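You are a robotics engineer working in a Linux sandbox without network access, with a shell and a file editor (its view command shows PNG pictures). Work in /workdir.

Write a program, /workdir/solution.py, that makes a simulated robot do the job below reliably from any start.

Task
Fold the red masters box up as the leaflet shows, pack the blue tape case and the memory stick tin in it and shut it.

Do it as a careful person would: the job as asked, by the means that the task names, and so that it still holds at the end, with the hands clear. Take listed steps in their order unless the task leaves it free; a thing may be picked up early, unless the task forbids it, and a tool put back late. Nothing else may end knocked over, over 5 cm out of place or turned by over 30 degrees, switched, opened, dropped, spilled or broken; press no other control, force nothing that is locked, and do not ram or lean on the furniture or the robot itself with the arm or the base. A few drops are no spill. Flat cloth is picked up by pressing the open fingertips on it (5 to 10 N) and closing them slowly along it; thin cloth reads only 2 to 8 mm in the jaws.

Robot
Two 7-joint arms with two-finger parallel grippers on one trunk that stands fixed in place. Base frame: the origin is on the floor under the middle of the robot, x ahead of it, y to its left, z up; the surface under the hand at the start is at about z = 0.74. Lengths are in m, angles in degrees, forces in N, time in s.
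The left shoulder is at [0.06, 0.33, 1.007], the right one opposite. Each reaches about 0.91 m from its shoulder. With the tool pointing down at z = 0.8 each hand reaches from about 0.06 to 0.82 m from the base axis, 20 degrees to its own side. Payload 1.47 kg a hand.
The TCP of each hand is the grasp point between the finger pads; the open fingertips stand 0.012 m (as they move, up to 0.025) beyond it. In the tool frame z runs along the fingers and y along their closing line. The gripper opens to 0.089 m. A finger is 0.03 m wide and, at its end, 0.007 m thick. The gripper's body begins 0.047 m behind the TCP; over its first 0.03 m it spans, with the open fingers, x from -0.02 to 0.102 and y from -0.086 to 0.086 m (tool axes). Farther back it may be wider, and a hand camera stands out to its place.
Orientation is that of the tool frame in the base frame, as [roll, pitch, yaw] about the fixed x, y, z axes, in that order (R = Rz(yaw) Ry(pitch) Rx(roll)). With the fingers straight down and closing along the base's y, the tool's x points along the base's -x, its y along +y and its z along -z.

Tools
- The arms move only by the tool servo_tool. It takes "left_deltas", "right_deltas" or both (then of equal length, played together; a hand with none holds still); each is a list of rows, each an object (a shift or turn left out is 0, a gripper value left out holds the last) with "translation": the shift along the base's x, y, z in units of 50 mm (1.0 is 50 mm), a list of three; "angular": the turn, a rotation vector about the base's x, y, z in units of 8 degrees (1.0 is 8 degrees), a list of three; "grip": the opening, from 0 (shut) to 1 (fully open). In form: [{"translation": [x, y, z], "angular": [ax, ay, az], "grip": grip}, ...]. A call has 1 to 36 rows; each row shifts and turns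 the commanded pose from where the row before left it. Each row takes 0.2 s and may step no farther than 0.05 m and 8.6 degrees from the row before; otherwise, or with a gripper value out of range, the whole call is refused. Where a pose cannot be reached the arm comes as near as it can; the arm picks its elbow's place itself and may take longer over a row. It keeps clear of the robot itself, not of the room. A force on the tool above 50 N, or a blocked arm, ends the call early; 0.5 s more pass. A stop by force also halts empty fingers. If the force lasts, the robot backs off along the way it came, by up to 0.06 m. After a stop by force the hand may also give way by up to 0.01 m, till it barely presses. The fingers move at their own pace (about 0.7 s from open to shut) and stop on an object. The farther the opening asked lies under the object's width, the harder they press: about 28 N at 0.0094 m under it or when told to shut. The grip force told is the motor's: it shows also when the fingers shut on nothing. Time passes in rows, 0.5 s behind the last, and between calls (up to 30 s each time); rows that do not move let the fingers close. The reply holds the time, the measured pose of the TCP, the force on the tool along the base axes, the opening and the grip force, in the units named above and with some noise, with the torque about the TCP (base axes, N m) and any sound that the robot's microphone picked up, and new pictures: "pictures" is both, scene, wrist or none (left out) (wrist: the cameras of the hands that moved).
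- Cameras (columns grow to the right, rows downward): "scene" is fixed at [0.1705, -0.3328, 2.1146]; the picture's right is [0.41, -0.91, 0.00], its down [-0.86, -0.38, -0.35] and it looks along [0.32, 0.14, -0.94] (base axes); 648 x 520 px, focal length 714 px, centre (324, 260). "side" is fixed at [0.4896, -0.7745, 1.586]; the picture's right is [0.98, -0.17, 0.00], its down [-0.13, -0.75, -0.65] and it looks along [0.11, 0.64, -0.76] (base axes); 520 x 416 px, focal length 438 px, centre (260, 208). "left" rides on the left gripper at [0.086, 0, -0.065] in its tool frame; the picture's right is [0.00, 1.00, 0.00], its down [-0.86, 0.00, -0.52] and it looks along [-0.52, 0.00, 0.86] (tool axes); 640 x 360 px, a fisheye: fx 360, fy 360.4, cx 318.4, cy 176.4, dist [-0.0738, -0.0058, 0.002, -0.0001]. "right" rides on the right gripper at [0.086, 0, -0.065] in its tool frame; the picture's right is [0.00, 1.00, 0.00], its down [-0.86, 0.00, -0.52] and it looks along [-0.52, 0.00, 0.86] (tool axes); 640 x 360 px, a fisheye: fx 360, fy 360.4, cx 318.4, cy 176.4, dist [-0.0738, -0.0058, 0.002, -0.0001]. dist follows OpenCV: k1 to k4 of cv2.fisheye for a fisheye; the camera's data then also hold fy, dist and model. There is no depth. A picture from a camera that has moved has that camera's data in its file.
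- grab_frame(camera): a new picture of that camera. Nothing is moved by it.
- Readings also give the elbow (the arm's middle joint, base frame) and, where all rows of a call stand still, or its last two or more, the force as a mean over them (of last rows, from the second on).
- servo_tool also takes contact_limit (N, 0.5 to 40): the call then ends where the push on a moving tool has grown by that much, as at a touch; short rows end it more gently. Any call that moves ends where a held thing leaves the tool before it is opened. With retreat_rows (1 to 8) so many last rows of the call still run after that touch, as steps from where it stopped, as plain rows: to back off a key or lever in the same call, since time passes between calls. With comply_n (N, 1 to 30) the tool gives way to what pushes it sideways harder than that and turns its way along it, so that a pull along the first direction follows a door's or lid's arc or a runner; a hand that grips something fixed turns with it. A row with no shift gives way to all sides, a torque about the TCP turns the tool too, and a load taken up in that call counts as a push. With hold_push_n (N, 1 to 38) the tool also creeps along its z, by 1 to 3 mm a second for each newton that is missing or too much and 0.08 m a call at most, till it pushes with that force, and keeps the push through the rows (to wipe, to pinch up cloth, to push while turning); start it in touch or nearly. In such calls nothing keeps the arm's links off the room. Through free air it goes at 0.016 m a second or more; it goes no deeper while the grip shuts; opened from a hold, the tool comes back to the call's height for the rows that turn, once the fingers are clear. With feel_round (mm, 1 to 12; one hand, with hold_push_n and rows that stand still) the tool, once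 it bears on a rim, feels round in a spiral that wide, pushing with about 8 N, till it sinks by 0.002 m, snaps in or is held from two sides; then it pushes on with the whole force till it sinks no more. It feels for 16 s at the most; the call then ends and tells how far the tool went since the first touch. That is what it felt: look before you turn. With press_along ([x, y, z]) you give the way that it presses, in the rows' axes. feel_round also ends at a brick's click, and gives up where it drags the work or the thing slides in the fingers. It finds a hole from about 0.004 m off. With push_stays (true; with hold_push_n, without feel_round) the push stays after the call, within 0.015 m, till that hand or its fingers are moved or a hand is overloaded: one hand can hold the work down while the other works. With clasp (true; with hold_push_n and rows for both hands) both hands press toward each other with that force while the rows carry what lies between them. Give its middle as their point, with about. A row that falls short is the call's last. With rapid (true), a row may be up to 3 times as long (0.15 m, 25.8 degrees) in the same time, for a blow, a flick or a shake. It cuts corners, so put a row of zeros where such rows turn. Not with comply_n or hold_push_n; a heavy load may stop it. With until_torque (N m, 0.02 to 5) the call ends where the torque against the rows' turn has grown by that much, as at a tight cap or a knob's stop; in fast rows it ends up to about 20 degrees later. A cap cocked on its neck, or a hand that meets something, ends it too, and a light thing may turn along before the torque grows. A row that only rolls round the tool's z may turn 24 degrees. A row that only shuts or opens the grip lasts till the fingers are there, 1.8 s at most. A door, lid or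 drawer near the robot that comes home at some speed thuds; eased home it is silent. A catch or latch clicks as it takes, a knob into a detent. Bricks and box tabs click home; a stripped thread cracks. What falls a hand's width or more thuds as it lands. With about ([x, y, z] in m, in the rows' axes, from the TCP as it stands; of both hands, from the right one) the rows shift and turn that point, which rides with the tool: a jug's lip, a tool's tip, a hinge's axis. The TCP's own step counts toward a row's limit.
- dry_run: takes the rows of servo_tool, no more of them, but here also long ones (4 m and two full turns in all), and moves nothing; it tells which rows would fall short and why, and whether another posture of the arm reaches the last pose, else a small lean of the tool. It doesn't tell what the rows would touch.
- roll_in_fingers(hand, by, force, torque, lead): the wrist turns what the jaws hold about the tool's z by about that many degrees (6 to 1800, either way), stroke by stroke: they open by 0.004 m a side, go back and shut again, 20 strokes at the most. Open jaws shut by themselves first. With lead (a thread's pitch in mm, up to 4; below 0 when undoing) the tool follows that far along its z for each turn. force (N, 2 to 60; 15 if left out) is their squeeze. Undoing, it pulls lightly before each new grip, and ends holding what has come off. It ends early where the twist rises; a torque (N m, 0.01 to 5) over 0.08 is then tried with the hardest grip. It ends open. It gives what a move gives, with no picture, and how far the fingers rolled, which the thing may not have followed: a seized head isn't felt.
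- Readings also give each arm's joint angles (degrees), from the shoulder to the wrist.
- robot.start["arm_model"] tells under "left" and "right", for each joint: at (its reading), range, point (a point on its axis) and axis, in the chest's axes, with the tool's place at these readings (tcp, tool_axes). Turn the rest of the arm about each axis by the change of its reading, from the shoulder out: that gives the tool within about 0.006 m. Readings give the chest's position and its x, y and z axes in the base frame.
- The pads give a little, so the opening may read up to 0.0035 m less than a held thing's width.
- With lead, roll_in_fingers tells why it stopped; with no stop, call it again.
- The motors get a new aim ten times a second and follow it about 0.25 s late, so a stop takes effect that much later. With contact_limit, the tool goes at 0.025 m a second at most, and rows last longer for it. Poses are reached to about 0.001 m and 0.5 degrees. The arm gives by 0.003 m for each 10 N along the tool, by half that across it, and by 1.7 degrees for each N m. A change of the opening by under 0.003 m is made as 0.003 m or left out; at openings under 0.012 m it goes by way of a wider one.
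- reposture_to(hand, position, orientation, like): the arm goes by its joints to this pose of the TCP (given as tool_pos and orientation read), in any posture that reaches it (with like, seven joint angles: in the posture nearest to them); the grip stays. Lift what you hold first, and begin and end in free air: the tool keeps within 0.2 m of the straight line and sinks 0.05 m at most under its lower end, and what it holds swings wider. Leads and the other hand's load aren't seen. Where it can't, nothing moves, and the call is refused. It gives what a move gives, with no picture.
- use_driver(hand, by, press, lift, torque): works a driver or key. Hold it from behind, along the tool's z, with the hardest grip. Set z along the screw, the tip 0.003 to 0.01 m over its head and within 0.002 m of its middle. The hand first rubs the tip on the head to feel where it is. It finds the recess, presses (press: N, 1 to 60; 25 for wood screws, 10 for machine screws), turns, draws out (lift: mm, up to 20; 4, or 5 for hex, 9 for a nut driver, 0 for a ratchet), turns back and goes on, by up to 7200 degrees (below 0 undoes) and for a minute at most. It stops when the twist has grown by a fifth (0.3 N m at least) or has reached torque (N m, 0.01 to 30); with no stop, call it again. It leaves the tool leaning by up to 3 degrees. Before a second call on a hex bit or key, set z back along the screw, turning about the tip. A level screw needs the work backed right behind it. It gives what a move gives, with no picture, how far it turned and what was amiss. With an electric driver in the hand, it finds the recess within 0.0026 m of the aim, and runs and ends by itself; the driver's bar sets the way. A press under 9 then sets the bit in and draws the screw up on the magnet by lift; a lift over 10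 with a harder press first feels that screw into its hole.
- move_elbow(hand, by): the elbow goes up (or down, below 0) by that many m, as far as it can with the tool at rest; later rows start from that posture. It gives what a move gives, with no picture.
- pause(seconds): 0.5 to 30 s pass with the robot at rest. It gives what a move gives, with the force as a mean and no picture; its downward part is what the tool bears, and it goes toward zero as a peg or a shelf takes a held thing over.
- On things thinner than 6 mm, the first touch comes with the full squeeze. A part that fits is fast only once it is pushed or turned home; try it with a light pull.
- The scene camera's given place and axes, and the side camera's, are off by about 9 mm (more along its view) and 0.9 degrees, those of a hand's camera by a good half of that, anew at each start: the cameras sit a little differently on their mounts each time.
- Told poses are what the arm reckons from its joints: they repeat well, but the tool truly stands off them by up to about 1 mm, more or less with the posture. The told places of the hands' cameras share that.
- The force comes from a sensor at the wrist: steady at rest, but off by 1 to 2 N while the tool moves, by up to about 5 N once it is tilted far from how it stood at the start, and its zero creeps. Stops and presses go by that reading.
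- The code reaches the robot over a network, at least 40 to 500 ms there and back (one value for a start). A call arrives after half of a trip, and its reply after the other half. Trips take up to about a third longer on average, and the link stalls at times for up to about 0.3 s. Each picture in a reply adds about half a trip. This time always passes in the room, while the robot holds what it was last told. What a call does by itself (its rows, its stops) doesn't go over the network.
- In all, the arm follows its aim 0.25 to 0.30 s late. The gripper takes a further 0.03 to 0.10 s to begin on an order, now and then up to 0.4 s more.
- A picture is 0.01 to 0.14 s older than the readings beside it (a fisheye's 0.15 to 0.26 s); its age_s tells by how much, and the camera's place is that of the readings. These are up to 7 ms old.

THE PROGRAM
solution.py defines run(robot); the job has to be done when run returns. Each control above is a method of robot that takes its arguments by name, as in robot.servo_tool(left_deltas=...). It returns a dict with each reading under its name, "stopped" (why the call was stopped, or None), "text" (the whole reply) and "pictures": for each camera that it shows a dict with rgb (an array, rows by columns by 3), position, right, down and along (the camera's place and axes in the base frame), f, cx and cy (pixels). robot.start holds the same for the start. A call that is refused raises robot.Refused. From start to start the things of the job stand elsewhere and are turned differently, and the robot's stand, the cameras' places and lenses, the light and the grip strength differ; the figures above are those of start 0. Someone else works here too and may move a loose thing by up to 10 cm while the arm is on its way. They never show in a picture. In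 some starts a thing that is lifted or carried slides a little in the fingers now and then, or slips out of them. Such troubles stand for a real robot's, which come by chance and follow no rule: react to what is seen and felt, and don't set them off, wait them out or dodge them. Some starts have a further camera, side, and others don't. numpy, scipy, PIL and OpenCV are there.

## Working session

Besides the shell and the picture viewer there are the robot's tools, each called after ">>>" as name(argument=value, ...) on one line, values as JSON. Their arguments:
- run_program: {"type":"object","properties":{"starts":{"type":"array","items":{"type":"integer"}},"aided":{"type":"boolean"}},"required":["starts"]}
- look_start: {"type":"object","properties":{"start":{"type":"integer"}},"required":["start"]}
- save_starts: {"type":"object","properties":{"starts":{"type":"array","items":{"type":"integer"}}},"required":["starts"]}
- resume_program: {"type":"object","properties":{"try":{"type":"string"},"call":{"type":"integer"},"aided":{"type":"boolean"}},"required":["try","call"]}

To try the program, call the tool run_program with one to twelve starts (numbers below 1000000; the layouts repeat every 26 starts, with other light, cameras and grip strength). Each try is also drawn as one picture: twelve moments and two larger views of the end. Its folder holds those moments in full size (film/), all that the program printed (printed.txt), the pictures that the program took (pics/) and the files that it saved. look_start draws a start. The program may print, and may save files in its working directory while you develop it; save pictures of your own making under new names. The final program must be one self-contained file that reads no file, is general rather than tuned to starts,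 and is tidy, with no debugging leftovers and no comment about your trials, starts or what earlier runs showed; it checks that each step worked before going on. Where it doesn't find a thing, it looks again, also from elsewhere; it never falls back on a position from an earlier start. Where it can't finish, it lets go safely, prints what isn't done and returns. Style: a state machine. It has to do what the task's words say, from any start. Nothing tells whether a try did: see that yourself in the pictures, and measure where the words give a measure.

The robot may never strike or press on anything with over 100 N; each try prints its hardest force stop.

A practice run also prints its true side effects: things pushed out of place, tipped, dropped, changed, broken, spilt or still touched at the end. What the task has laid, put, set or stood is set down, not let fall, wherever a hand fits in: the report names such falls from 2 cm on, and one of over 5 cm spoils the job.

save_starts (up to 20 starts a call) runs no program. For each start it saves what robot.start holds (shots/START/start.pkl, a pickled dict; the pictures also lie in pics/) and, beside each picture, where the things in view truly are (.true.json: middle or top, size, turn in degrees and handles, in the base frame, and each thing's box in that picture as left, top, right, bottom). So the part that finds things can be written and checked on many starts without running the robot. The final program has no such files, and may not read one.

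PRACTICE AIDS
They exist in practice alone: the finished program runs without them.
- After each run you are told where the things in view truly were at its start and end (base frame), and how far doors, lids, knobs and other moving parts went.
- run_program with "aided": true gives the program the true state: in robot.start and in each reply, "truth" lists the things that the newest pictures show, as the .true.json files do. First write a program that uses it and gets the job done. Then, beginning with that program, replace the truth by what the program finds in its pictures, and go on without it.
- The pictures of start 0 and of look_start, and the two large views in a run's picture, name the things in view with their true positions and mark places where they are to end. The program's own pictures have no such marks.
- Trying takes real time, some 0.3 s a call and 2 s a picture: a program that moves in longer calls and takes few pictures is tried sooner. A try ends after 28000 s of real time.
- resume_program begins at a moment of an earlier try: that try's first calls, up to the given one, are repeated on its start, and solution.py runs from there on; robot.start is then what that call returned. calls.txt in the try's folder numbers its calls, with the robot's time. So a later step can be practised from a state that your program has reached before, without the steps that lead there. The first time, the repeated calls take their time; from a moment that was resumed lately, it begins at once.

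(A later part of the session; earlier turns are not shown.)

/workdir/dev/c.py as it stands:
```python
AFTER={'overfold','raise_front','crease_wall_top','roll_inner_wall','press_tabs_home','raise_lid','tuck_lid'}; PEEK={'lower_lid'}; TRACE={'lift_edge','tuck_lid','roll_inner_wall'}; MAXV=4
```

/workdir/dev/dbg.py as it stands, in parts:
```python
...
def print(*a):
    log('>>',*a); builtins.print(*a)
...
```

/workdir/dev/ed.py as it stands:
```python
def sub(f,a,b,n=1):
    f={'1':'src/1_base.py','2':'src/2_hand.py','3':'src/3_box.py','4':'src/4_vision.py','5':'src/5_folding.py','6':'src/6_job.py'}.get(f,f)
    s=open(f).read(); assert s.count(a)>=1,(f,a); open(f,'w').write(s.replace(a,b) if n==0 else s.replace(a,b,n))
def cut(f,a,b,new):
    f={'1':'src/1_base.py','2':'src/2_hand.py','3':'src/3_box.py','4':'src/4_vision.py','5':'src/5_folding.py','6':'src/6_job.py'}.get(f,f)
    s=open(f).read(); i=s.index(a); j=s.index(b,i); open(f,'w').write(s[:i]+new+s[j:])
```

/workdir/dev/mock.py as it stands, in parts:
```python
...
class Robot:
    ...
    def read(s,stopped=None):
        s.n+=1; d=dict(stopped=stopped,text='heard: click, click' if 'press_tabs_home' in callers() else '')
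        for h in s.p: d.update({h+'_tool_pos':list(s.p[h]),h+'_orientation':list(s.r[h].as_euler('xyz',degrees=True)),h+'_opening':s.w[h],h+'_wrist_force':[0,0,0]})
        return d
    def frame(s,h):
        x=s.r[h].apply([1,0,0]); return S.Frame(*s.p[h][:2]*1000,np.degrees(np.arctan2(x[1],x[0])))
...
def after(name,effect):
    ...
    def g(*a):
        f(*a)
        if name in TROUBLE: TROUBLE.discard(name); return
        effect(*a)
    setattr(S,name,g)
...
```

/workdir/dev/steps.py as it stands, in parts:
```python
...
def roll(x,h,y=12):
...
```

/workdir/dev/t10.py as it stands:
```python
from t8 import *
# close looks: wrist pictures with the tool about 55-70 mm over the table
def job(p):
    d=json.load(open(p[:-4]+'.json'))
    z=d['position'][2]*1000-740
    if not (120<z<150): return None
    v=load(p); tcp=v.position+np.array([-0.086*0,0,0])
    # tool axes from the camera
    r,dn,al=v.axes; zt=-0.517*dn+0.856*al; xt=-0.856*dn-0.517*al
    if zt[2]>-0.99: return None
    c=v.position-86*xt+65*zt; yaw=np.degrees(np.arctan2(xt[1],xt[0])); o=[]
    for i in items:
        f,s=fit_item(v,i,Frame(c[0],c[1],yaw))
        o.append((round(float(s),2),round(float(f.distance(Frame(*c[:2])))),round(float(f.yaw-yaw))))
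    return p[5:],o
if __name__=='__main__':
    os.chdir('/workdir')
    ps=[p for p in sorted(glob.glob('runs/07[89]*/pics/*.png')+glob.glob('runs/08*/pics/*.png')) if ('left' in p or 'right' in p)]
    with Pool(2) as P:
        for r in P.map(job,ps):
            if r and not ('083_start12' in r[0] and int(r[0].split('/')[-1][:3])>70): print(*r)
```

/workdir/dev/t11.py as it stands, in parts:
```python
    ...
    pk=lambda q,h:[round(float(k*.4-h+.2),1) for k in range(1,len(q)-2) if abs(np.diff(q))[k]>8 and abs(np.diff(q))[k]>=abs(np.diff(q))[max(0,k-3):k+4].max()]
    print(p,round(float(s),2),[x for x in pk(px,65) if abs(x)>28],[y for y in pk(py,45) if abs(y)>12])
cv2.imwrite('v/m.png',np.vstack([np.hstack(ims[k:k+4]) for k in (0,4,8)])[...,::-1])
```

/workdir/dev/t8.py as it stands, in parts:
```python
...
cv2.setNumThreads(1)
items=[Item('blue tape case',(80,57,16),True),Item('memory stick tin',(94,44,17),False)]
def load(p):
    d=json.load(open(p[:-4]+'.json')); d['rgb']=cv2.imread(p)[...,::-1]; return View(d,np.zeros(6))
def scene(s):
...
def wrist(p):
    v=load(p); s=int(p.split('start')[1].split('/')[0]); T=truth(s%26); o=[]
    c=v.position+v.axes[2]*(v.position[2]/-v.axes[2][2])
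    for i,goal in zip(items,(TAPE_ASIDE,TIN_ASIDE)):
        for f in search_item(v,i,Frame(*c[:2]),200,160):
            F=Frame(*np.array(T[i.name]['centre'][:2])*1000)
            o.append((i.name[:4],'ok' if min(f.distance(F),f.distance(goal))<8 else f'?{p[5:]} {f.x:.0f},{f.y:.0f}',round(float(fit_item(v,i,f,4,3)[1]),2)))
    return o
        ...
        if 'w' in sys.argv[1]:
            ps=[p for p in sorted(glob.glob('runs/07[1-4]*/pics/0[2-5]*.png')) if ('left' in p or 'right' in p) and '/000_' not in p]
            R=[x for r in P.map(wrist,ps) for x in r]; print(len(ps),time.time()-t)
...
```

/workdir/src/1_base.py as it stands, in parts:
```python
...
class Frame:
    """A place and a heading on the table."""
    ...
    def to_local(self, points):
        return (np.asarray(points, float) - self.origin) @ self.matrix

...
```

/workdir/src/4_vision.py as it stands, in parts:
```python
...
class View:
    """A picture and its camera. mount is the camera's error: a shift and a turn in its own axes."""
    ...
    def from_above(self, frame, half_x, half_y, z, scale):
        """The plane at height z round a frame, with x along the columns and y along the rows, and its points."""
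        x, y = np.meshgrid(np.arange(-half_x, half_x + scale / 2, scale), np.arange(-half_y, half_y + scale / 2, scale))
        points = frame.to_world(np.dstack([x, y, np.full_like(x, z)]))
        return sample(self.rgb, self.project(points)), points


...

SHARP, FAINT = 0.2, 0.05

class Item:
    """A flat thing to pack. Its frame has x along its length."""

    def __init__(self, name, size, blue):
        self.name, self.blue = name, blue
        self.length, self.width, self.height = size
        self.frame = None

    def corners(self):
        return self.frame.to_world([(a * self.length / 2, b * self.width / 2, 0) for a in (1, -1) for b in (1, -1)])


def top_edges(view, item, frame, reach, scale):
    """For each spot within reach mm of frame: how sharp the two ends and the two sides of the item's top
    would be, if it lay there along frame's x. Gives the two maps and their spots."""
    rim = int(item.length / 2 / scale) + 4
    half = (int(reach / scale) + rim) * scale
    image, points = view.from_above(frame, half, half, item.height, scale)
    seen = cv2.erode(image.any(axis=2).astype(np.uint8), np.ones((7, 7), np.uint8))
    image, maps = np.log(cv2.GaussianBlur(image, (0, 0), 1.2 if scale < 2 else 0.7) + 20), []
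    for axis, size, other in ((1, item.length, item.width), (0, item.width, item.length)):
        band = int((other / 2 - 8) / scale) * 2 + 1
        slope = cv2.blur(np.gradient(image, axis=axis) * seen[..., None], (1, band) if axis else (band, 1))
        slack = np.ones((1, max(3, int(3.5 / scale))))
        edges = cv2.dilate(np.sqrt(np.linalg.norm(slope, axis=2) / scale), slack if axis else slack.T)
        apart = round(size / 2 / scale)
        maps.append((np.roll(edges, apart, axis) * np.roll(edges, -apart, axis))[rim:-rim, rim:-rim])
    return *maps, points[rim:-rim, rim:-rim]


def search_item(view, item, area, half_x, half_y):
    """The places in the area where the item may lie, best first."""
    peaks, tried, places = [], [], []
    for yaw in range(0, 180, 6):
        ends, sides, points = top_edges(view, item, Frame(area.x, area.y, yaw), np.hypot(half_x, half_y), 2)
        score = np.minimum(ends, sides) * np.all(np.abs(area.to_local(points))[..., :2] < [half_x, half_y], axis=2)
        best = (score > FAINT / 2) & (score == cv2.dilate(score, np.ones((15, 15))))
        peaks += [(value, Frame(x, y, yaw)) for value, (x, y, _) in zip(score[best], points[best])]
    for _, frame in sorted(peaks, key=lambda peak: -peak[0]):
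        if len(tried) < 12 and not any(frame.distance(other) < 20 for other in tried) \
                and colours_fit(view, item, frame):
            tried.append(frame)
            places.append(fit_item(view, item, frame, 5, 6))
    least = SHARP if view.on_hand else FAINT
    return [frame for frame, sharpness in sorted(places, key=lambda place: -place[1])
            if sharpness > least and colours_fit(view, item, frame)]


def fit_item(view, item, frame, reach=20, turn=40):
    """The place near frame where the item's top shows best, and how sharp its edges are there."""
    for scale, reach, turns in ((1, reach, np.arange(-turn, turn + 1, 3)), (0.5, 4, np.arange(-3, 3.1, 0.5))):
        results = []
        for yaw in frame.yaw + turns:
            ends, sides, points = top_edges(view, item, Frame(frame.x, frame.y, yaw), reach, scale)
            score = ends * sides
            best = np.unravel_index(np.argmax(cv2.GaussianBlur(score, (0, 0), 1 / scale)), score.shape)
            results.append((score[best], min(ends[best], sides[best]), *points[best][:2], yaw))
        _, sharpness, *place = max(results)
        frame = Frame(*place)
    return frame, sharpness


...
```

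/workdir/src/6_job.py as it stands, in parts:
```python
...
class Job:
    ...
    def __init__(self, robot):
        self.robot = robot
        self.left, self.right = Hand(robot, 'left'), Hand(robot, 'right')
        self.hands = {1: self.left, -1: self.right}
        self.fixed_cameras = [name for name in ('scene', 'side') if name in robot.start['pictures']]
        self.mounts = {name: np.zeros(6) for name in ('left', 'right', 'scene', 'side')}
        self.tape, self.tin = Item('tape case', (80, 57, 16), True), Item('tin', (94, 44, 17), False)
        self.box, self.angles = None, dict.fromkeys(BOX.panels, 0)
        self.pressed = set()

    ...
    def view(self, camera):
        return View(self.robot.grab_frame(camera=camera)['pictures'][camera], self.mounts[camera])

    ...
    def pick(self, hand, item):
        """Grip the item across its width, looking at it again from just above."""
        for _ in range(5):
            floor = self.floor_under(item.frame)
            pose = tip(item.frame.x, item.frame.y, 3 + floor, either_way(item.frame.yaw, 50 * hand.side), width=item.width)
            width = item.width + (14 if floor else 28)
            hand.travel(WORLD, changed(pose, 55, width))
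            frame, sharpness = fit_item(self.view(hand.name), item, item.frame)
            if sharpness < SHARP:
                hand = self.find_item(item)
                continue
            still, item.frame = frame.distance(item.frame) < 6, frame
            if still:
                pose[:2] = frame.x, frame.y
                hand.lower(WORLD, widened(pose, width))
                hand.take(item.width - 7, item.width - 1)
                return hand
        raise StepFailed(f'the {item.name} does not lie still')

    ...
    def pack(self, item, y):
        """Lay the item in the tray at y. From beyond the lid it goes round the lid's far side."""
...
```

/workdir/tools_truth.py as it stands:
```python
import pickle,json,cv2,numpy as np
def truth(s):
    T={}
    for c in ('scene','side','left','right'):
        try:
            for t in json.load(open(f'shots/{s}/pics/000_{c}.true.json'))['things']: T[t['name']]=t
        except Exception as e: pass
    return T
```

View /workdir/v/m.png

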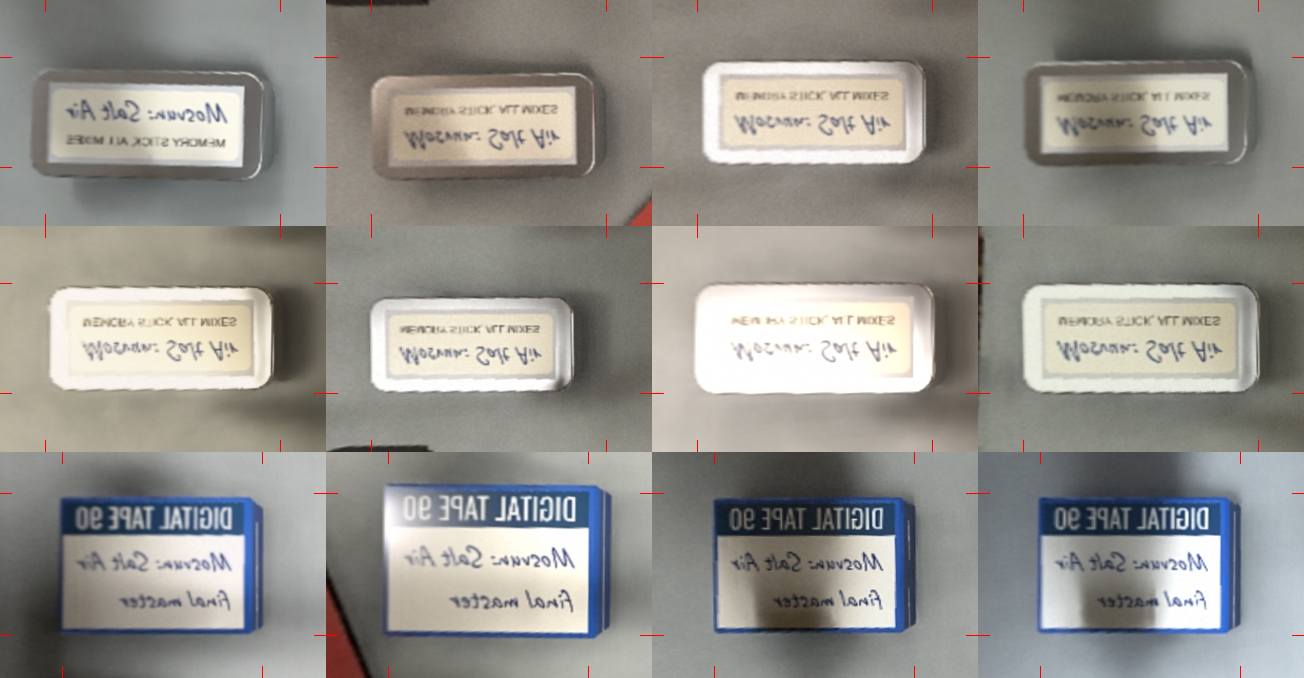

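```bash
cd /workdir; python3 -c "
from tools_truth import truth
import numpy as np
for s in range(26):
    T=truth(s); print(s,*[ (np.round(np.array(T[n]['size'])*1000,1).tolist()) for n in ('blue tape case','memory stick tin','red masters box')])
print(T['memory stick tin'])
"; ls runs/083_start17; grep -n "item" runs/083_start17/log.txt
```

```text
0 [80.0, 57.0, 16.0] [94.0, 44.0, 17.0] [183.0, 143.0, 3.0]
1 [80.0, 57.0, 16.0] [94.0, 44.0, 17.0] [183.0, 143.0, 3.0]
2 [80.0, 57.0, 16.0] [94.0, 44.0, 17.0] [183.0, 143.0, 3.0]
3 [80.0, 57.0, 16.0] [94.0, 44.0, 17.0] [183.0, 143.0, 3.0]
4 [80.0, 57.0, 16.0] [94.0, 44.0, 17.0] [183.0, 143.0, 3.0]
5 [80.0, 57.0, 16.0] [94.0, 44.0, 17.0] [183.0, 143.0, 3.0]
6 [80.0, 57.0, 16.0] [94.0, 44.0, 17.0] [183.0, 143.0, 3.0]
7 [80.0, 57.0, 16.0] [94.0, 44.0, 17.0] [183.0, 143.0, 3.0]
8 [80.0, 57.0, 16.0] [94.0, 44.0, 17.0] [183.0, 143.0, 3.0]
9 [80.0, 57.0, 16.0] [94.0, 44.0, 17.0] [183.0, 143.0, 3.0]
10 [80.0, 57.0, 16.0] [94.0, 44.0, 17.0] [183.0, 143.0, 3.0]
11 [80.0, 57.0, 16.0] [94.0, 44.0, 17.0] [183.0, 143.0, 3.0]
12 [80.0, 57.0, 16.0] [94.0, 44.0, 17.0] [183.0, 143.0, 3.0]
13 [80.0, 57.0, 16.0] [94.0, 44.0, 17.0] [183.0, 143.0, 3.0]
14 [80.0, 57.0, 16.0] [94.0, 44.0, 17.0] [183.0, 143.0, 3.0]
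15 [80.0, 57.0, 16.0] [94.0, 44.0, 17.0] [183.0, 143.0, 3.0]
16 [80.0, 57.0, 16.0] [94.0, 44.0, 17.0] [183.0, 143.0, 3.0]
17 [80.0, 57.0, 16.0] [94.0, 44.0, 17.0] [183.0, 143.0, 3.0]
18 [80.0, 57.0, 16.0] [94.0, 44.0, 17.0] [183.0, 143.0, 3.0]
19 [80.0, 57.0, 16.0] [94.0, 44.0, 17.0] [183.0, 143.0, 3.0]
20 [80.0, 57.0, 16.0] [94.0, 44.0, 17.0] [183.0, 143.0, 3.0]
21 [80.0, 57.0, 16.0] [94.0, 44.0, 17.0] [183.0, 143.0, 3.0]
22 [80.0, 57.0, 16.0] [94.0, 44.0, 17.0] [183.0, 143.0, 3.0]
23 [80.0, 57.0, 16.0] [94.0, 44.0, 17.0] [183.0, 143.0, 3.0]
24 [80.0, 57.0, 16.0] [94.0, 44.0, 17.0] [183.0, 143.0, 3.0]
25 [80.0, 57.0, 16.0] [94.0, 44.0, 17.0] [183.0, 143.0, 3.0]
{'name': 'memory stick tin', 'centre': [0.495, -0.238, 0.748], 'size': [0.094, 0.044, 0.017], 'yaw': -86.0, 'tilt': 0, 'foot_top_z': [0.74, 0.757], 'box': [212, 80, 322, 139]}
calls.txt
film
film.png
fits.pkl
log.txt
pics
printed.txt
saved.txt
solution.py
trace.txt
6:  item tape case 25 450,194,92 true [449. 196.   8.] -87 tilt 0
8:  item tape case 36 523,439,179 true [522. 441.   8.] -180 tilt 0
10:  item tin 41 452,-346,95 true [ 457. -346.    8.] -84 tilt 0
143:  item tape case 405 523,440,-1 true [522. 441.   8.] -180 tilt 0
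146:  item tape case 420 477,-10,86 true [480. -10.  11.] -93 tilt 0
149:  item tin 424 452,-346,96 true [ 457. -346.    8.] -84 tilt 0
152:  item tin 437 551,-16,86 true [555. -17.  11.] -93 tilt 0
```

```bash
cd /workdir/dev; python3 - <<'EOF'
import re
s=open('t8.py').read()
s=s.replace("return View(d,np.zeros(6))","return View(d,mount(p))").replace("def load(p):","""def mount(p):
    try: S_=eval(open(os.path.dirname(p)+'/../saved.txt').read())
    except Exception: return np.zeros(6)
    return np.array(list(S_.values())[-1]['mounts'][p[:-4].split('_')[-1]])
def load(p):""")
open('t8.py','w').write(s)
s=open('t11.py').read()
s=s.replace("print(p,round","print(p,v.mount.round(1),round")
open('t11.py','w').write(s)
EOF
python3 t11.py
```

```text
083_start12/pics/057_right [-0.1  1.2  0.4 -0.1  0.5 -0.5] 0.15 [-46.4, -33.2, 32.0, 39.6, 44.8] [-17.2, 13.6, 18.8, 21.2]
083_start15/pics/058_right [ 5.   0.  -5.5 -0.4  0.5 -0.4] 0.19 [-46.8, 38.8, 46.4] [-16.8, 18.8, 21.6, 27.2]
083_start15/pics/466_right [ 5.   0.  -5.5 -0.4  0.5 -0.4] 0.48 [-46.4, -40.0, -30.4, -28.8, 28.4, 38.8, 45.6, 47.2] [-21.2, -16.4, -14.0, 15.6, 21.2]
079_start11/pics/058_right [ 1.5  4.  -4.5 -0.1  0.3 -0.4] 0.19 [-52.4, -45.2, 32.8] [-22.0, -16.4, 16.0]
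079_start6/pics/058_right [ 3.1  1.8 -6.   0.2  0.1 -0.7] 0.47 [-46.8, -33.2, 28.4, 38.4, 43.2, 45.6] [-21.2, -16.0, 21.6]
083_start17/pics/477_right [  3.7   2.7 -16.5  -0.9  -0.6   0.2] 0.56 [-47.2, -40.4, -30.8, -29.2, 28.4, 38.4, 40.0, 46.4] [-21.6, -16.4, -14.0, 13.2, 15.6, 20.8]
079_start9/pics/057_right [-5.8 -3.3  0.4  0.1 -0.1 -0.7] 0.38 [-46.8, -30.0, 28.8, 38.8, 46.8] [-21.6, 21.2]
083_start16/pics/056_right [ 1.7 -0.4  2.3 -0.4 -0.4  0.2] 0.51 [-64.0, -46.8, -39.6, -30.0, 28.8, 38.8, 44.0, 47.2] [-21.2, -15.6, -13.6, 13.6, 16.0, 21.2]
083_start18/pics/035_left [-8.2  6.8 -0.9  0.2  0.4  0. ] 0.36 [-40.8, 34.0, 39.6, 41.6] [-23.6, -14.4, 13.6, 17.6, 26.8, 28.8]
079_start7/pics/035_left [ 2.9  3.  12.1 -0.3  0.5 -0.2] 0.43 [-38.4, -36.8, 29.6, 38.0, 44.0, 46.0] [-28.0, -23.6, -14.4, 14.0, 18.0, 26.8, 28.8]
083_start17/pics/457_left [ 0.5  0.8 -6.2 -0.  -0.6  0.7] 0.38 [-39.2, -36.8, 28.8, 37.6, 41.2, 43.6, 46.0] [-23.6, -14.4, 14.0, 26.8, 28.8]
078_start13/pics/486_left [-1.1  1.3 -4.8 -0.   0.4 -0.3] 0.35 [-42.8, -41.2, -28.8, 33.6, 37.2, 38.8, 42.0] [-23.6, -14.8, 17.6, 26.4, 28.4]
```

View /workdir/v/m.png

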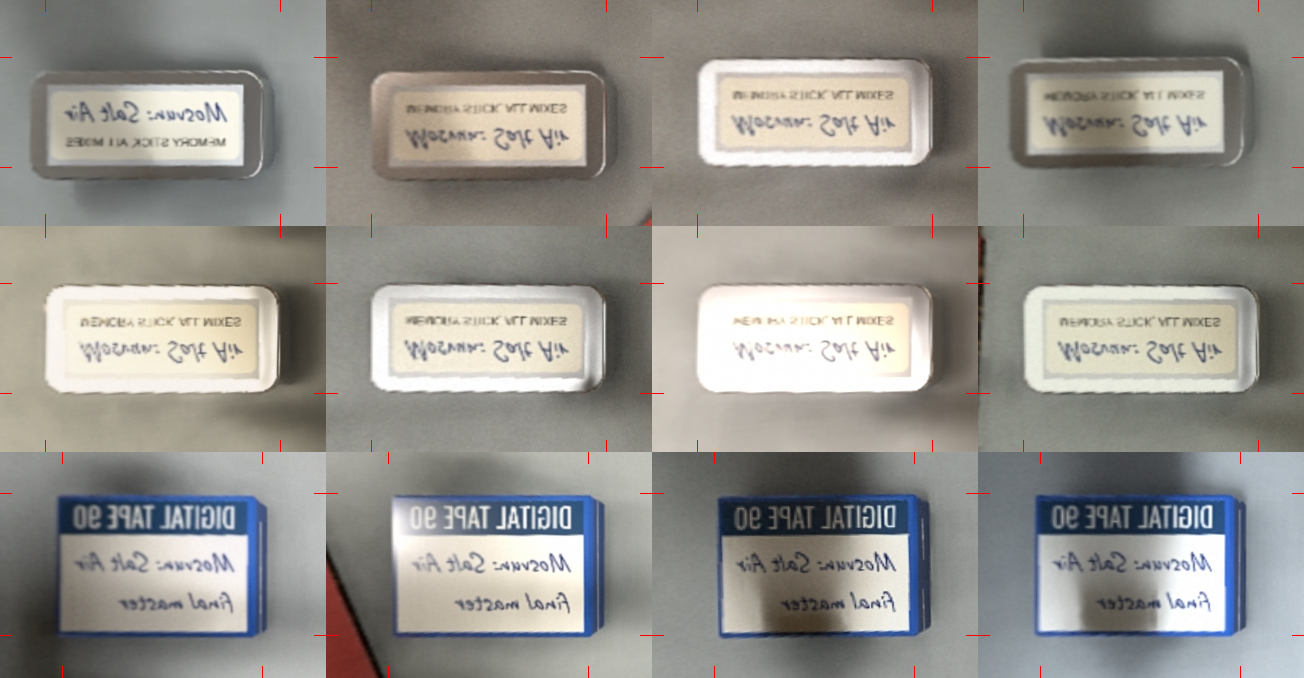

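```bash
cd /workdir; cat dev/ed.py; python3 - <<'EOF'
import sys; sys.path.insert(0,'dev')
from ed import *
sub('4','''    """A flat thing to pack. Its frame has x along its length."""

    def __init__(self, name, size, blue):
        self.name, self.blue = name, blue
        self.length, self.width, self.height = size
        self.frame = None
''','''    """A flat thing to pack. Its frame has x along its length. label is the size of a label in the
    middle of its top, which shows where the top itself is as grey as the table."""

    def __init__(self, name, size, blue, label=None):
        self.name, self.blue = name, blue
        self.length, self.width, self.height = size
        self.outlines = [size[:2], label] if label else [size[:2]]
        self.frame = None
''')
cut('4','def top_edges','def search_item','''def top_edges(view, item, frame, reach, scale):
    """For each spot within reach mm of frame: how well the item's top would fit the edges in the view if it
    lay there along frame's x, and how sharp the fainter pair of them is. Gives the two maps and their spots."""
    rim = int(item.length / 2 / scale) + 4
    half = (int(reach / scale) + rim) * scale
    image, points = view.from_above(frame, half, half, item.height, scale)
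    seen = cv2.erode(image.any(axis=2).astype(np.uint8), np.ones((7, 7), np.uint8))
    image = np.log(cv2.GaussianBlur(image, (0, 0), 1.2 if scale < 2 else 0.7) + 20)
    slopes = [np.gradient(image, axis=axis) * seen[..., None] for axis in (0, 1)]
    slack = np.ones((1, max(3, int(3.5 / scale))))

    def edge_pair(axis, distance, length):
        band = int((length / 2 - 8) / scale) * 2 + 1
        slope = cv2.blur(slopes[axis], (1, band) if axis else (band, 1))
        edges = cv2.dilate(np.sqrt(np.linalg.norm(slope, axis=2) / scale), slack if axis else slack.T)
        apart = round(distance / 2 / scale)
        return (np.roll(edges, apart, axis) * np.roll(edges, -apart, axis))[rim:-rim, rim:-rim]

    pairs = np.array([(edge_pair(1, length, width), edge_pair(0, width, length)) for length, width in item.outlines])
    return pairs.prod(axis=1).max(axis=0), pairs.min(axis=1).max(axis=0), points[rim:-rim, rim:-rim]


''')
sub('4','''        ends, sides, points = top_edges(view, item, Frame(area.x, area.y, yaw), np.hypot(half_x, half_y), 2)
        score = np.minimum(ends, sides) * np.all(np.abs(area.to_local(points))[..., :2] < [half_x, half_y], axis=2)
''','''        _, score, points = top_edges(view, item, Frame(area.x, area.y, yaw), np.hypot(half_x, half_y), 2)
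        score *= np.all(np.abs(area.to_local(points))[..., :2] < [half_x, half_y], axis=2)
''')
sub('4','''            ends, sides, points = top_edges(view, item, Frame(frame.x, frame.y, yaw), reach, scale)
            score = ends * sides
''','''            score, sharpness, points = top_edges(view, item, Frame(frame.x, frame.y, yaw), reach, scale)
''')
sub('4',"results.append((score[best], min(ends[best], sides[best]), *points[best][:2], yaw))","results.append((score[best], sharpness[best], *points[best][:2], yaw))")
sub('6',"""        self.tape, self.tin = Item('tape case', (80, 57, 16), True), Item('tin', (94, 44, 17), False)
""","""        self.tape = Item('tape case', (80, 57, 16), blue=True)
        self.tin = Item('tin', (94, 44, 17), blue=False, label=(79, 32.5))
""")
EOF
cd dev; (python3 t8.py s 2>&1 | tail -3) ; cd ..; ./B; sed -i "s/(94,44,17),False)/(94,44,17),False,(79,32.5))/" dev/t8.py; sed -i "s/        f(\*a)$/        r=f(*a)/; s/TROUBLE.discard(name); return$/TROUBLE.discard(name); return r/; s/^        effect(\*a)$/        effect(*a); return r/" dev/mock.py; cd dev; python3 t10.py | awk '{print $1,$2,$3,$4,$5,$6,$7}' | tr -d '[](),' | sed 's/pics\///; s/.png//' | paste - - 
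```

```text
def sub(f,a,b,n=1):
    f={'1':'src/1_base.py','2':'src/2_hand.py','3':'src/3_box.py','4':'src/4_vision.py','5':'src/5_folding.py','6':'src/6_job.py'}.get(f,f)
    s=open(f).read(); assert s.count(a)>=1,(f,a); open(f,'w').write(s.replace(a,b) if n==0 else s.replace(a,b,n))
def cut(f,a,b,new):
    f={'1':'src/1_base.py','2':'src/2_hand.py','3':'src/3_box.py','4':'src/4_vision.py','5':'src/5_folding.py','6':'src/6_job.py'}.get(f,f)
    s=open(f).read(); i=s.index(a); j=s.index(b,i); open(f,'w').write(s[:i]+new+s[j:])
    raise self._value
FileNotFoundError: [Errno 2] No such file or directory: 'shots/4/start.pkl'
078_start13/486_left 0.35 2 0 0.37 4 0	078_start13/518_right 0.1 9 0 0.46 1 0
078_start13/548_right 0.04 23 -30 0.03 25 -13	079_start11/035_left 0.47 2 0 0.32 2 0
079_start11/058_right 0.09 7 0 0.41 4 0	079_start11/063_right 0.09 8 0 0.4 4 0
079_start5/035_left 0.4 3 0 0.38 5 0	079_start5/056_right 0.09 10 0 0.37 1 0
079_start5/426_left 0.4 2 -1 0.4 4 -2	079_start5/446_right 0.12 10 0 0.49 0 0
079_start6/037_left 0.4 2 0 0.31 11 0	079_start6/058_right 0.11 10 0 0.47 1 0
079_start7/035_left 0.43 6 0 0.32 6 0	079_start7/053_left 0.4 3 1 0.36 2 0
079_start7/430_left 0.36 2 1 0.36 3 0	079_start7/450_right 0.1 11 0 0.48 1 0
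079_start8/035_left 0.47 1 0 0.27 7 4	079_start8/056_right 0.11 10 0 0.5 2 0
079_start9/036_left 0.43 4 0 0.32 4 0	079_start9/057_right 0.1 8 0 0.38 2 0
079_start9/461_left 0.34 1 0 0.34 3 0	079_start9/481_right 0.1 8 0 0.42 2 0
080_start11/322_right 0.02 32 -25 0.08 21 -22	081_start11/323_right 0.02 30 -24 0.07 20 -16
082_start11/342_right 0.02 30 -26 0.06 20 -13	083_start12/035_left 0.29 1 0 0.24 14 -1
083_start12/057_right 0.11 13 -1 0.41 4 0	083_start12/062_right 0.11 12 1 0.44 3 0
083_start12/067_right 0.11 12 0 0.45 3 0	083_start14/036_left 0.45 1 0 0.39 3 0
083_start14/057_right 0.12 11 0 0.45 1 0	083_start14/465_left 0.36 4 -2 0.35 2 -2
083_start14/485_right 0.11 10 0 0.46 1 0	083_start15/036_left 0.46 1 -1 0.25 3 -4
083_start15/058_right 0.1 8 0 0.26 3 0	083_start15/063_right 0.1 8 -1 0.25 4 0
083_start15/068_right 0.1 9 0 0.24 4 0	083_start15/446_left 0.35 1 0 0.37 7 -2
083_start15/466_right 0.11 8 0 0.48 2 0	083_start16/035_left 0.5 2 0 0.29 3 -1
083_start16/056_right 0.13 10 0 0.51 1 0	083_start16/467_left 0.4 4 0 0.37 2 0
083_start16/487_right 0.08 10 0 0.46 1 0	083_start17/035_left 0.52 2 0 0.26 6 -4
083_start17/457_left 0.38 3 1 0.32 3 0	083_start17/477_right 0.12 11 0 0.56 2 0
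083_start18/035_left 0.36 0 0 0.33 3 0	083_start18/057_right 0.1 9 0 0.39 2 0
083_start18/444_left 0.36 2 1 0.31 4 0	083_start18/464_right 0.09 9 0 0.39 2 0
```

```bash
cd /workdir; sed -i "s#runs/07\[1-4\]\*/pics/0\[2-5\]\*.png#runs/0[78][39]*/pics/0[2-5]*.png#" dev/t8.py; sed -i "s/    v=load(p); s=int/    S.SHARP=0.12; v=load(p); s=int/" dev/t8.py; time python3 dev/t8.py sw 2>&1 | cut -c1-600 | tail -60
```

```text
('?079_start7/pics/035_left.png 516,178', 0.13)
('?079_start7/pics/050_left.png 528,403', 0.41)
('?079_start7/pics/053_left.png 527,402', 0.41)
('?079_start9/pics/034_left.png 523,122', 0.19)
('?079_start9/pics/036_left.png 523,133', 0.25)
('?079_start9/pics/036_left.png 561,129', 0.19)
('?079_start9/pics/036_left.png 495,124', 0.13)
('?083_start14/pics/036_left.png 519,186', 0.16)
('?083_start14/pics/036_left.png 591,125', 0.13)
('?083_start15/pics/055_right.png 475,-191', 0.14)
('?083_start15/pics/058_right.png 400,-84', 0.13)
('?083_start16/pics/035_left.png 611,219', 0.13)
('?083_start16/pics/056_right.png 504,-155', 0.14)
('?083_start16/pics/056_right.png 533,-191', 0.12)
('?083_start17/pics/025_left.png 434,195', 0.2)
('?083_start17/pics/035_left.png 489,202', 0.15)
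('?083_start17/pics/035_left.png 426,180', 0.13)
('?083_start18/pics/033_left.png 492,228', 0.16)
('?083_start18/pics/035_left.png 493,236', 0.22)
('?083_start18/pics/035_left.png 532,233', 0.2)
('?083_start18/pics/035_left.png 544,219', 0.17)
('?083_start18/pics/035_left.png 475,235', 0.14)
memo 23 [0.22, 0.26, 0.32, 0.37, 0.37, 0.37] [0.51, 0.52, 0.54]
('?079_start11/pics/048_left.png 668,298', 0.13)
('?079_start11/pics/058_right.png 360,-116', 0.16)
('?079_start11/pics/058_right.png 363,-147', 0.13)
('?079_start11/pics/058_right.png 372,-184', 0.13)
('?079_start5/pics/035_left.png 592,288', 0.17)
('?079_start6/pics/024_left.png 440,185', 0.15)
('?079_start6/pics/037_left.png 377,225', 0.16)
('?079_start6/pics/037_left.png 363,261', 0.12)
('?079_start6/pics/049_left.png 347,313', 0.13)
('?079_start6/pics/056_right.png 649,-147', 0.12)
('?079_start6/pics/058_right.png 558,-206', 0.14)
('?079_start7/pics/035_left.png 638,121', 0.16)
('?079_start7/pics/035_left.png 576,134', 0.13)
('?079_start7/pics/035_left.png 537,163', 0.13)
('?079_start7/pics/053_left.png 449,475', 0.17)
('?079_start8/pics/035_left.png 462,168', 0.17)
('?079_start8/pics/054_right.png 676,-111', 0.15)
('?079_start8/pics/054_right.png 373,-107', 0.15)
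('?079_start8/pics/056_right.png 515,-202', 0.17)
('?079_start8/pics/056_right.png 451,-151', 0.15)
('?079_start8/pics/056_right.png 461,-167', 0.13)
('?079_start8/pics/056_right.png 671,-161', 0.12)
('?079_start9/pics/057_right.png 426,-241', 0.13)
('?083_start12/pics/025_left.png 417,232', 0.13)
('?083_start14/pics/026_left.png 398,123', 0.12)
('?083_start14/pics/036_left.png 580,129', 0.16)
('?083_start14/pics/036_left.png 497,150', 0.15)
('?083_start14/pics/057_right.png 497,-256', 0.11)
('?083_start15/pics/036_left.png 554,197', 0.17)
('?083_start16/pics/035_left.png 599,221', 0.15)
('?083_start16/pics/056_right.png 559,-145', 0.18)
('?083_start16/pics/056_right.png 507,-136', 0.17)
('?083_start17/pics/025_left.png 378,244', 0.14)
('?083_start17/pics/058_right.png 659,-114', 0.15)
('?083_start18/pics/025_left.png 368,249', 0.14)
('?083_start18/pics/035_left.png 483,234', 0.13)
('?083_start18/pics/057_right.png 603,-132', 0.12)
real	5m36.640s
user	10m33.453s
sys	0m3.850s
```

```bash
cd /workdir; python3 - <<'EOF'
import sys; sys.path.insert(0,'dev')
from ed import *
sub('4',"SHARP, FAINT = 0.2, 0.05","SHARP, FAIR, FAINT = 0.2, 0.15, 0.05")
sub('6',"            if sharpness < SHARP:\n                hand = self.find_item","            if sharpness < FAIR:\n                hand = self.find_item")
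EOF
./B; (python3 dev/t8.py s > v/scene.txt 2>&1 &) ; for s in 14 15 16 17 18; do echo == $s; sed -n '/\[fold_wings_and_flap\]/,/\[pack_tape\]/p' runs/083_start$s/log.txt | grep -v lift_e | cut -c1-170; done
```

```text
== 14
[fold_wings_and_flap] call 290 t=758
  fit measure 292 err [2.5 0.5] -0.3 98/92/85/85/98/92/86/85/98/98/98/98 BW~20 LW~0 RW~0 FL~0 | 
  fit fold_wi 294 err [1.1 3. ] -0.2 99/100/96/78/99/99/96/96/99/99/91/73 BW~20 LW~-0 RW~-0 FL~-2 | 
  fit fold_wing 299 err [-4.2  1.1] -0.3 204 0.97 floor~17 BW~18 | 
  after overfold 325 LW=93
  after overfold 349 RW=82
  after overfold 375 FL=70
[fold_wings_and_flap1] call 380 t=947
  fit measure 382 err [1.3 1.4] -0.8 86/86/88/89/81/81/83/89/89/89/89/89 BW~22 LW~85 RW~85 FL~0 | 
  fit fold_wi 384 err [-0.   3.6] -0.7 40/40/67/68/44/40/66/68/68/69/94/95 BW~19 LW~93 RW~81 FL~70 | 
  fit fold_wing 389 err [-3.6  1.4] -0.7 147 0.96 floor~17 BW~17 | 
  after overfold 399 RW=98
[fold_wings_and_flap2] call 404 t=1003
  fit measure 406 err [2.2 0.6] -0.7 73/71/72/86/77/76/78/86/84/85/85/85 BW~10 LW~85 RW~85 FL~85 | BW=20
  fit fold_wi 408 err [0.7 3.2] -0.7 69/69/96/96/69/69/70/95/67/66/96/96 BW~20 LW~93 RW~98 FL~70 | 
[pack_tape] call 408 t=1010
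== 15
[fold_wings_and_flap] call 299 t=826
  fit measure 301 err [ 0.1 -0.9] 1.0 98/91/83/85/98/90/82/83/98/98/98/98 BW~19 LW~0 RW~0 FL~0 | 
  fit fold_wi 303 err [-0.8 -3.3] 1.1 97/99/96/96/97/99/95/96/97/95/90/72 BW~20 LW~1 RW~1 FL~-1 | 
  fit fold_wing 308 err [-4.8 -0.7] 0.9 201 0.96 floor~18 BW~18 | 
  after overfold 332 LW=90
  after overfold 355 RW=95
  after overfold 382 FL=72
[fold_wings_and_flap1] call 387 t=1021
  fit measure 389 err [ 0.7 -0.3] 1.0 77/78/79/89/79/79/79/90/89/90/90/89 BW~13 LW~85 RW~85 FL~27 | 
  fit fold_wi 391 err [-0.8 -2.7] 0.8 65/66/95/96/71/69/98/96/65/96/96/95 BW~19 LW~90 RW~94 FL~69 | 
[pack_tape] call 391 t=1029
== 16
[fold_wings_and_flap] call 291 t=730
  fit measure 293 err [0.5 2.3] -0.7 98/92/86/86/98/92/86/85/98/98/98/98 BW~21 LW~0 RW~0 FL~0 | 
  fit fold_wi 295 err [-0.5  4.4] -0.6 98/99/95/81/98/99/95/94/98/99/91/74 BW~21 LW~-0 RW~-0 FL~1 | 
  fit fold_wing 300 err [-4.   2.1] -0.7 212 0.97 floor~20 BW~20 | LID=2
  after overfold 326 LW=93
  after overfold 351 RW=79
  after overfold 378 FL=71
[fold_wings_and_flap1] call 383 t=910
  fit measure 385 err [-0.4  1.8] -2.1 85/86/86/88/79/79/84/85/90/90/90/90 BW~18 LW~85 RW~85 FL~0 | 
  fit fold_wi 387 err [-0.9  4.8] -1.1 42/41/68/69/45/44/69/68/69/69/97/97 BW~19 LW~93 RW~78 FL~71 | 
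  fit fold_wing 392 err [-4.9  2.3] -1.2 147 0.95 floor~20 BW~20 | BW=17
  after overfold 402 RW=99
[fold_wings_and_flap2] call 407 t=964
  fit measure 409 err [0.6 1.6] -1.0 75/75/76/88/78/78/79/88/86/88/88/88 BW~9 LW~85 RW~85 FL~60 | 
  fit fold_wi 411 err [-0.5  4.5] -1.1 66/68/96/96/70/70/71/96/65/94/96/97 BW~18 LW~93 RW~99 FL~70 | 
[pack_tape] call 411 t=971
== 17
[fold_wings_and_flap] call 280 t=713
  fit measure 282 err [-0.8  4.2] -0.6 98/90/84/84/98/91/83/82/98/98/98/97 BW~19 LW~0 RW~0 FL~0 | 
  fit fold_wi 284 err [-1.5  7.5] -0.4 99/99/96/78/99/99/96/95/99/99/91/75 BW~19 LW~0 RW~-1 FL~-2 | 
  fit fold_wing 289 err [-4.5  4.1] -1.4 199 0.94 floor~18 BW~19 | 
  after overfold 315 LW=93
  after overfold 340 RW=81
  after overfold 366 FL=71
[fold_wings_and_flap1] call 371 t=892
  fit measure 373 err [-1.2  4.2] -1.9 82/82/85/86/82/80/82/93/86/85/91/86 BW~18 LW~85 RW~85 FL~60 | 
  fit fold_wi 375 err [-2.3  7.6] -0.9 70/70/96/97/76/72/96/96/69/96/97/96 BW~19 LW~92 RW~80 FL~70 | 
  fit fold_wing 380 err [-5.2  4.5] -1.1 145 0.96 floor~18 BW~18 | 
  after overfold 390 RW=99
[fold_wings_and_flap2] call 395 t=946
  fit measure 397 err [-0.7  4.4] -0.8 72/72/73/85/78/77/78/85/74/85/85/83 BW~10 LW~85 RW~85 FL~60 | 
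  fit fold_wi 399 err [-2.6  7.9] -0.8 69/68/96/96/70/70/71/96/67/96/96/98 BW~19 LW~93 RW~99 FL~71 | 
[pack_tape] call 399 t=954
== 18
[fold_wings_and_flap] call 291 t=771
  fit measure 293 err [ 0.3 -1.1] 0.8 95/89/79/78/95/89/79/78/95/95/95/95 BW~20 LW~0 RW~0 FL~0 | 
  fit fold_wi 295 err [ 0.5 -3.9] 0.8 99/99/95/96/99/99/95/95/99/99/89/73 BW~20 LW~1 RW~-0 FL~-2 | 
  fit fold_wing 300 err [-4.3 -1.2] 0.9 210 0.96 floor~17 BW~17 | 
  after overfold 326 LW=93
  after overfold 351 RW=95
  after overfold 378 FL=74
[fold_wings_and_flap1] call 383 t=963
  fit measure 385 err [ 0.7 -1.1] 0.9 72/72/75/91/72/72/76/92/91/92/92/92 BW~11 LW~85 RW~85 FL~60 | 
  fit fold_wi 387 err [ 0.4 -3.5] 0.8 68/69/94/94/69/67/96/94/68/66/94/96 BW~19 LW~92 RW~95 FL~73 | 
[pack_tape] call 387 t=971
```

```bash
cd /workdir; ./B; timeout 500 python3 dev/mock.py 12 2>&1 | tail -5 | cut -c1-900; cat v/scene.txt | cut -c1-900; ./B dev/dbg.py dev/c.py; cat S
```

```text
old_front 272; fold_front: the box does not look as expected
old_front 284; fold_front: the box does not look as expected
old_front 296; fold_front: the box does not look as expected
Not done: fold front, fold back wall, fold wings and flap, pack tape, pack tin, shut lid
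{'box': (510, -29, 90), 'tape': (521, 440, -180), 'tin': (501, -331, -270)}
#!/bin/bash
# ./S run [pattern] : short summary of each start of a batch
for d in $(ls -d /workdir/runs/$1_* | sort -V); do echo "== $(basename $d)"; grep -E "${2:-^>>|STOP|Trace|Error|END|calls|[2-9]\] call|  ! .*(reach|clear|thud)}" $d/log.txt | cut -c1-${3:-170}; done
```

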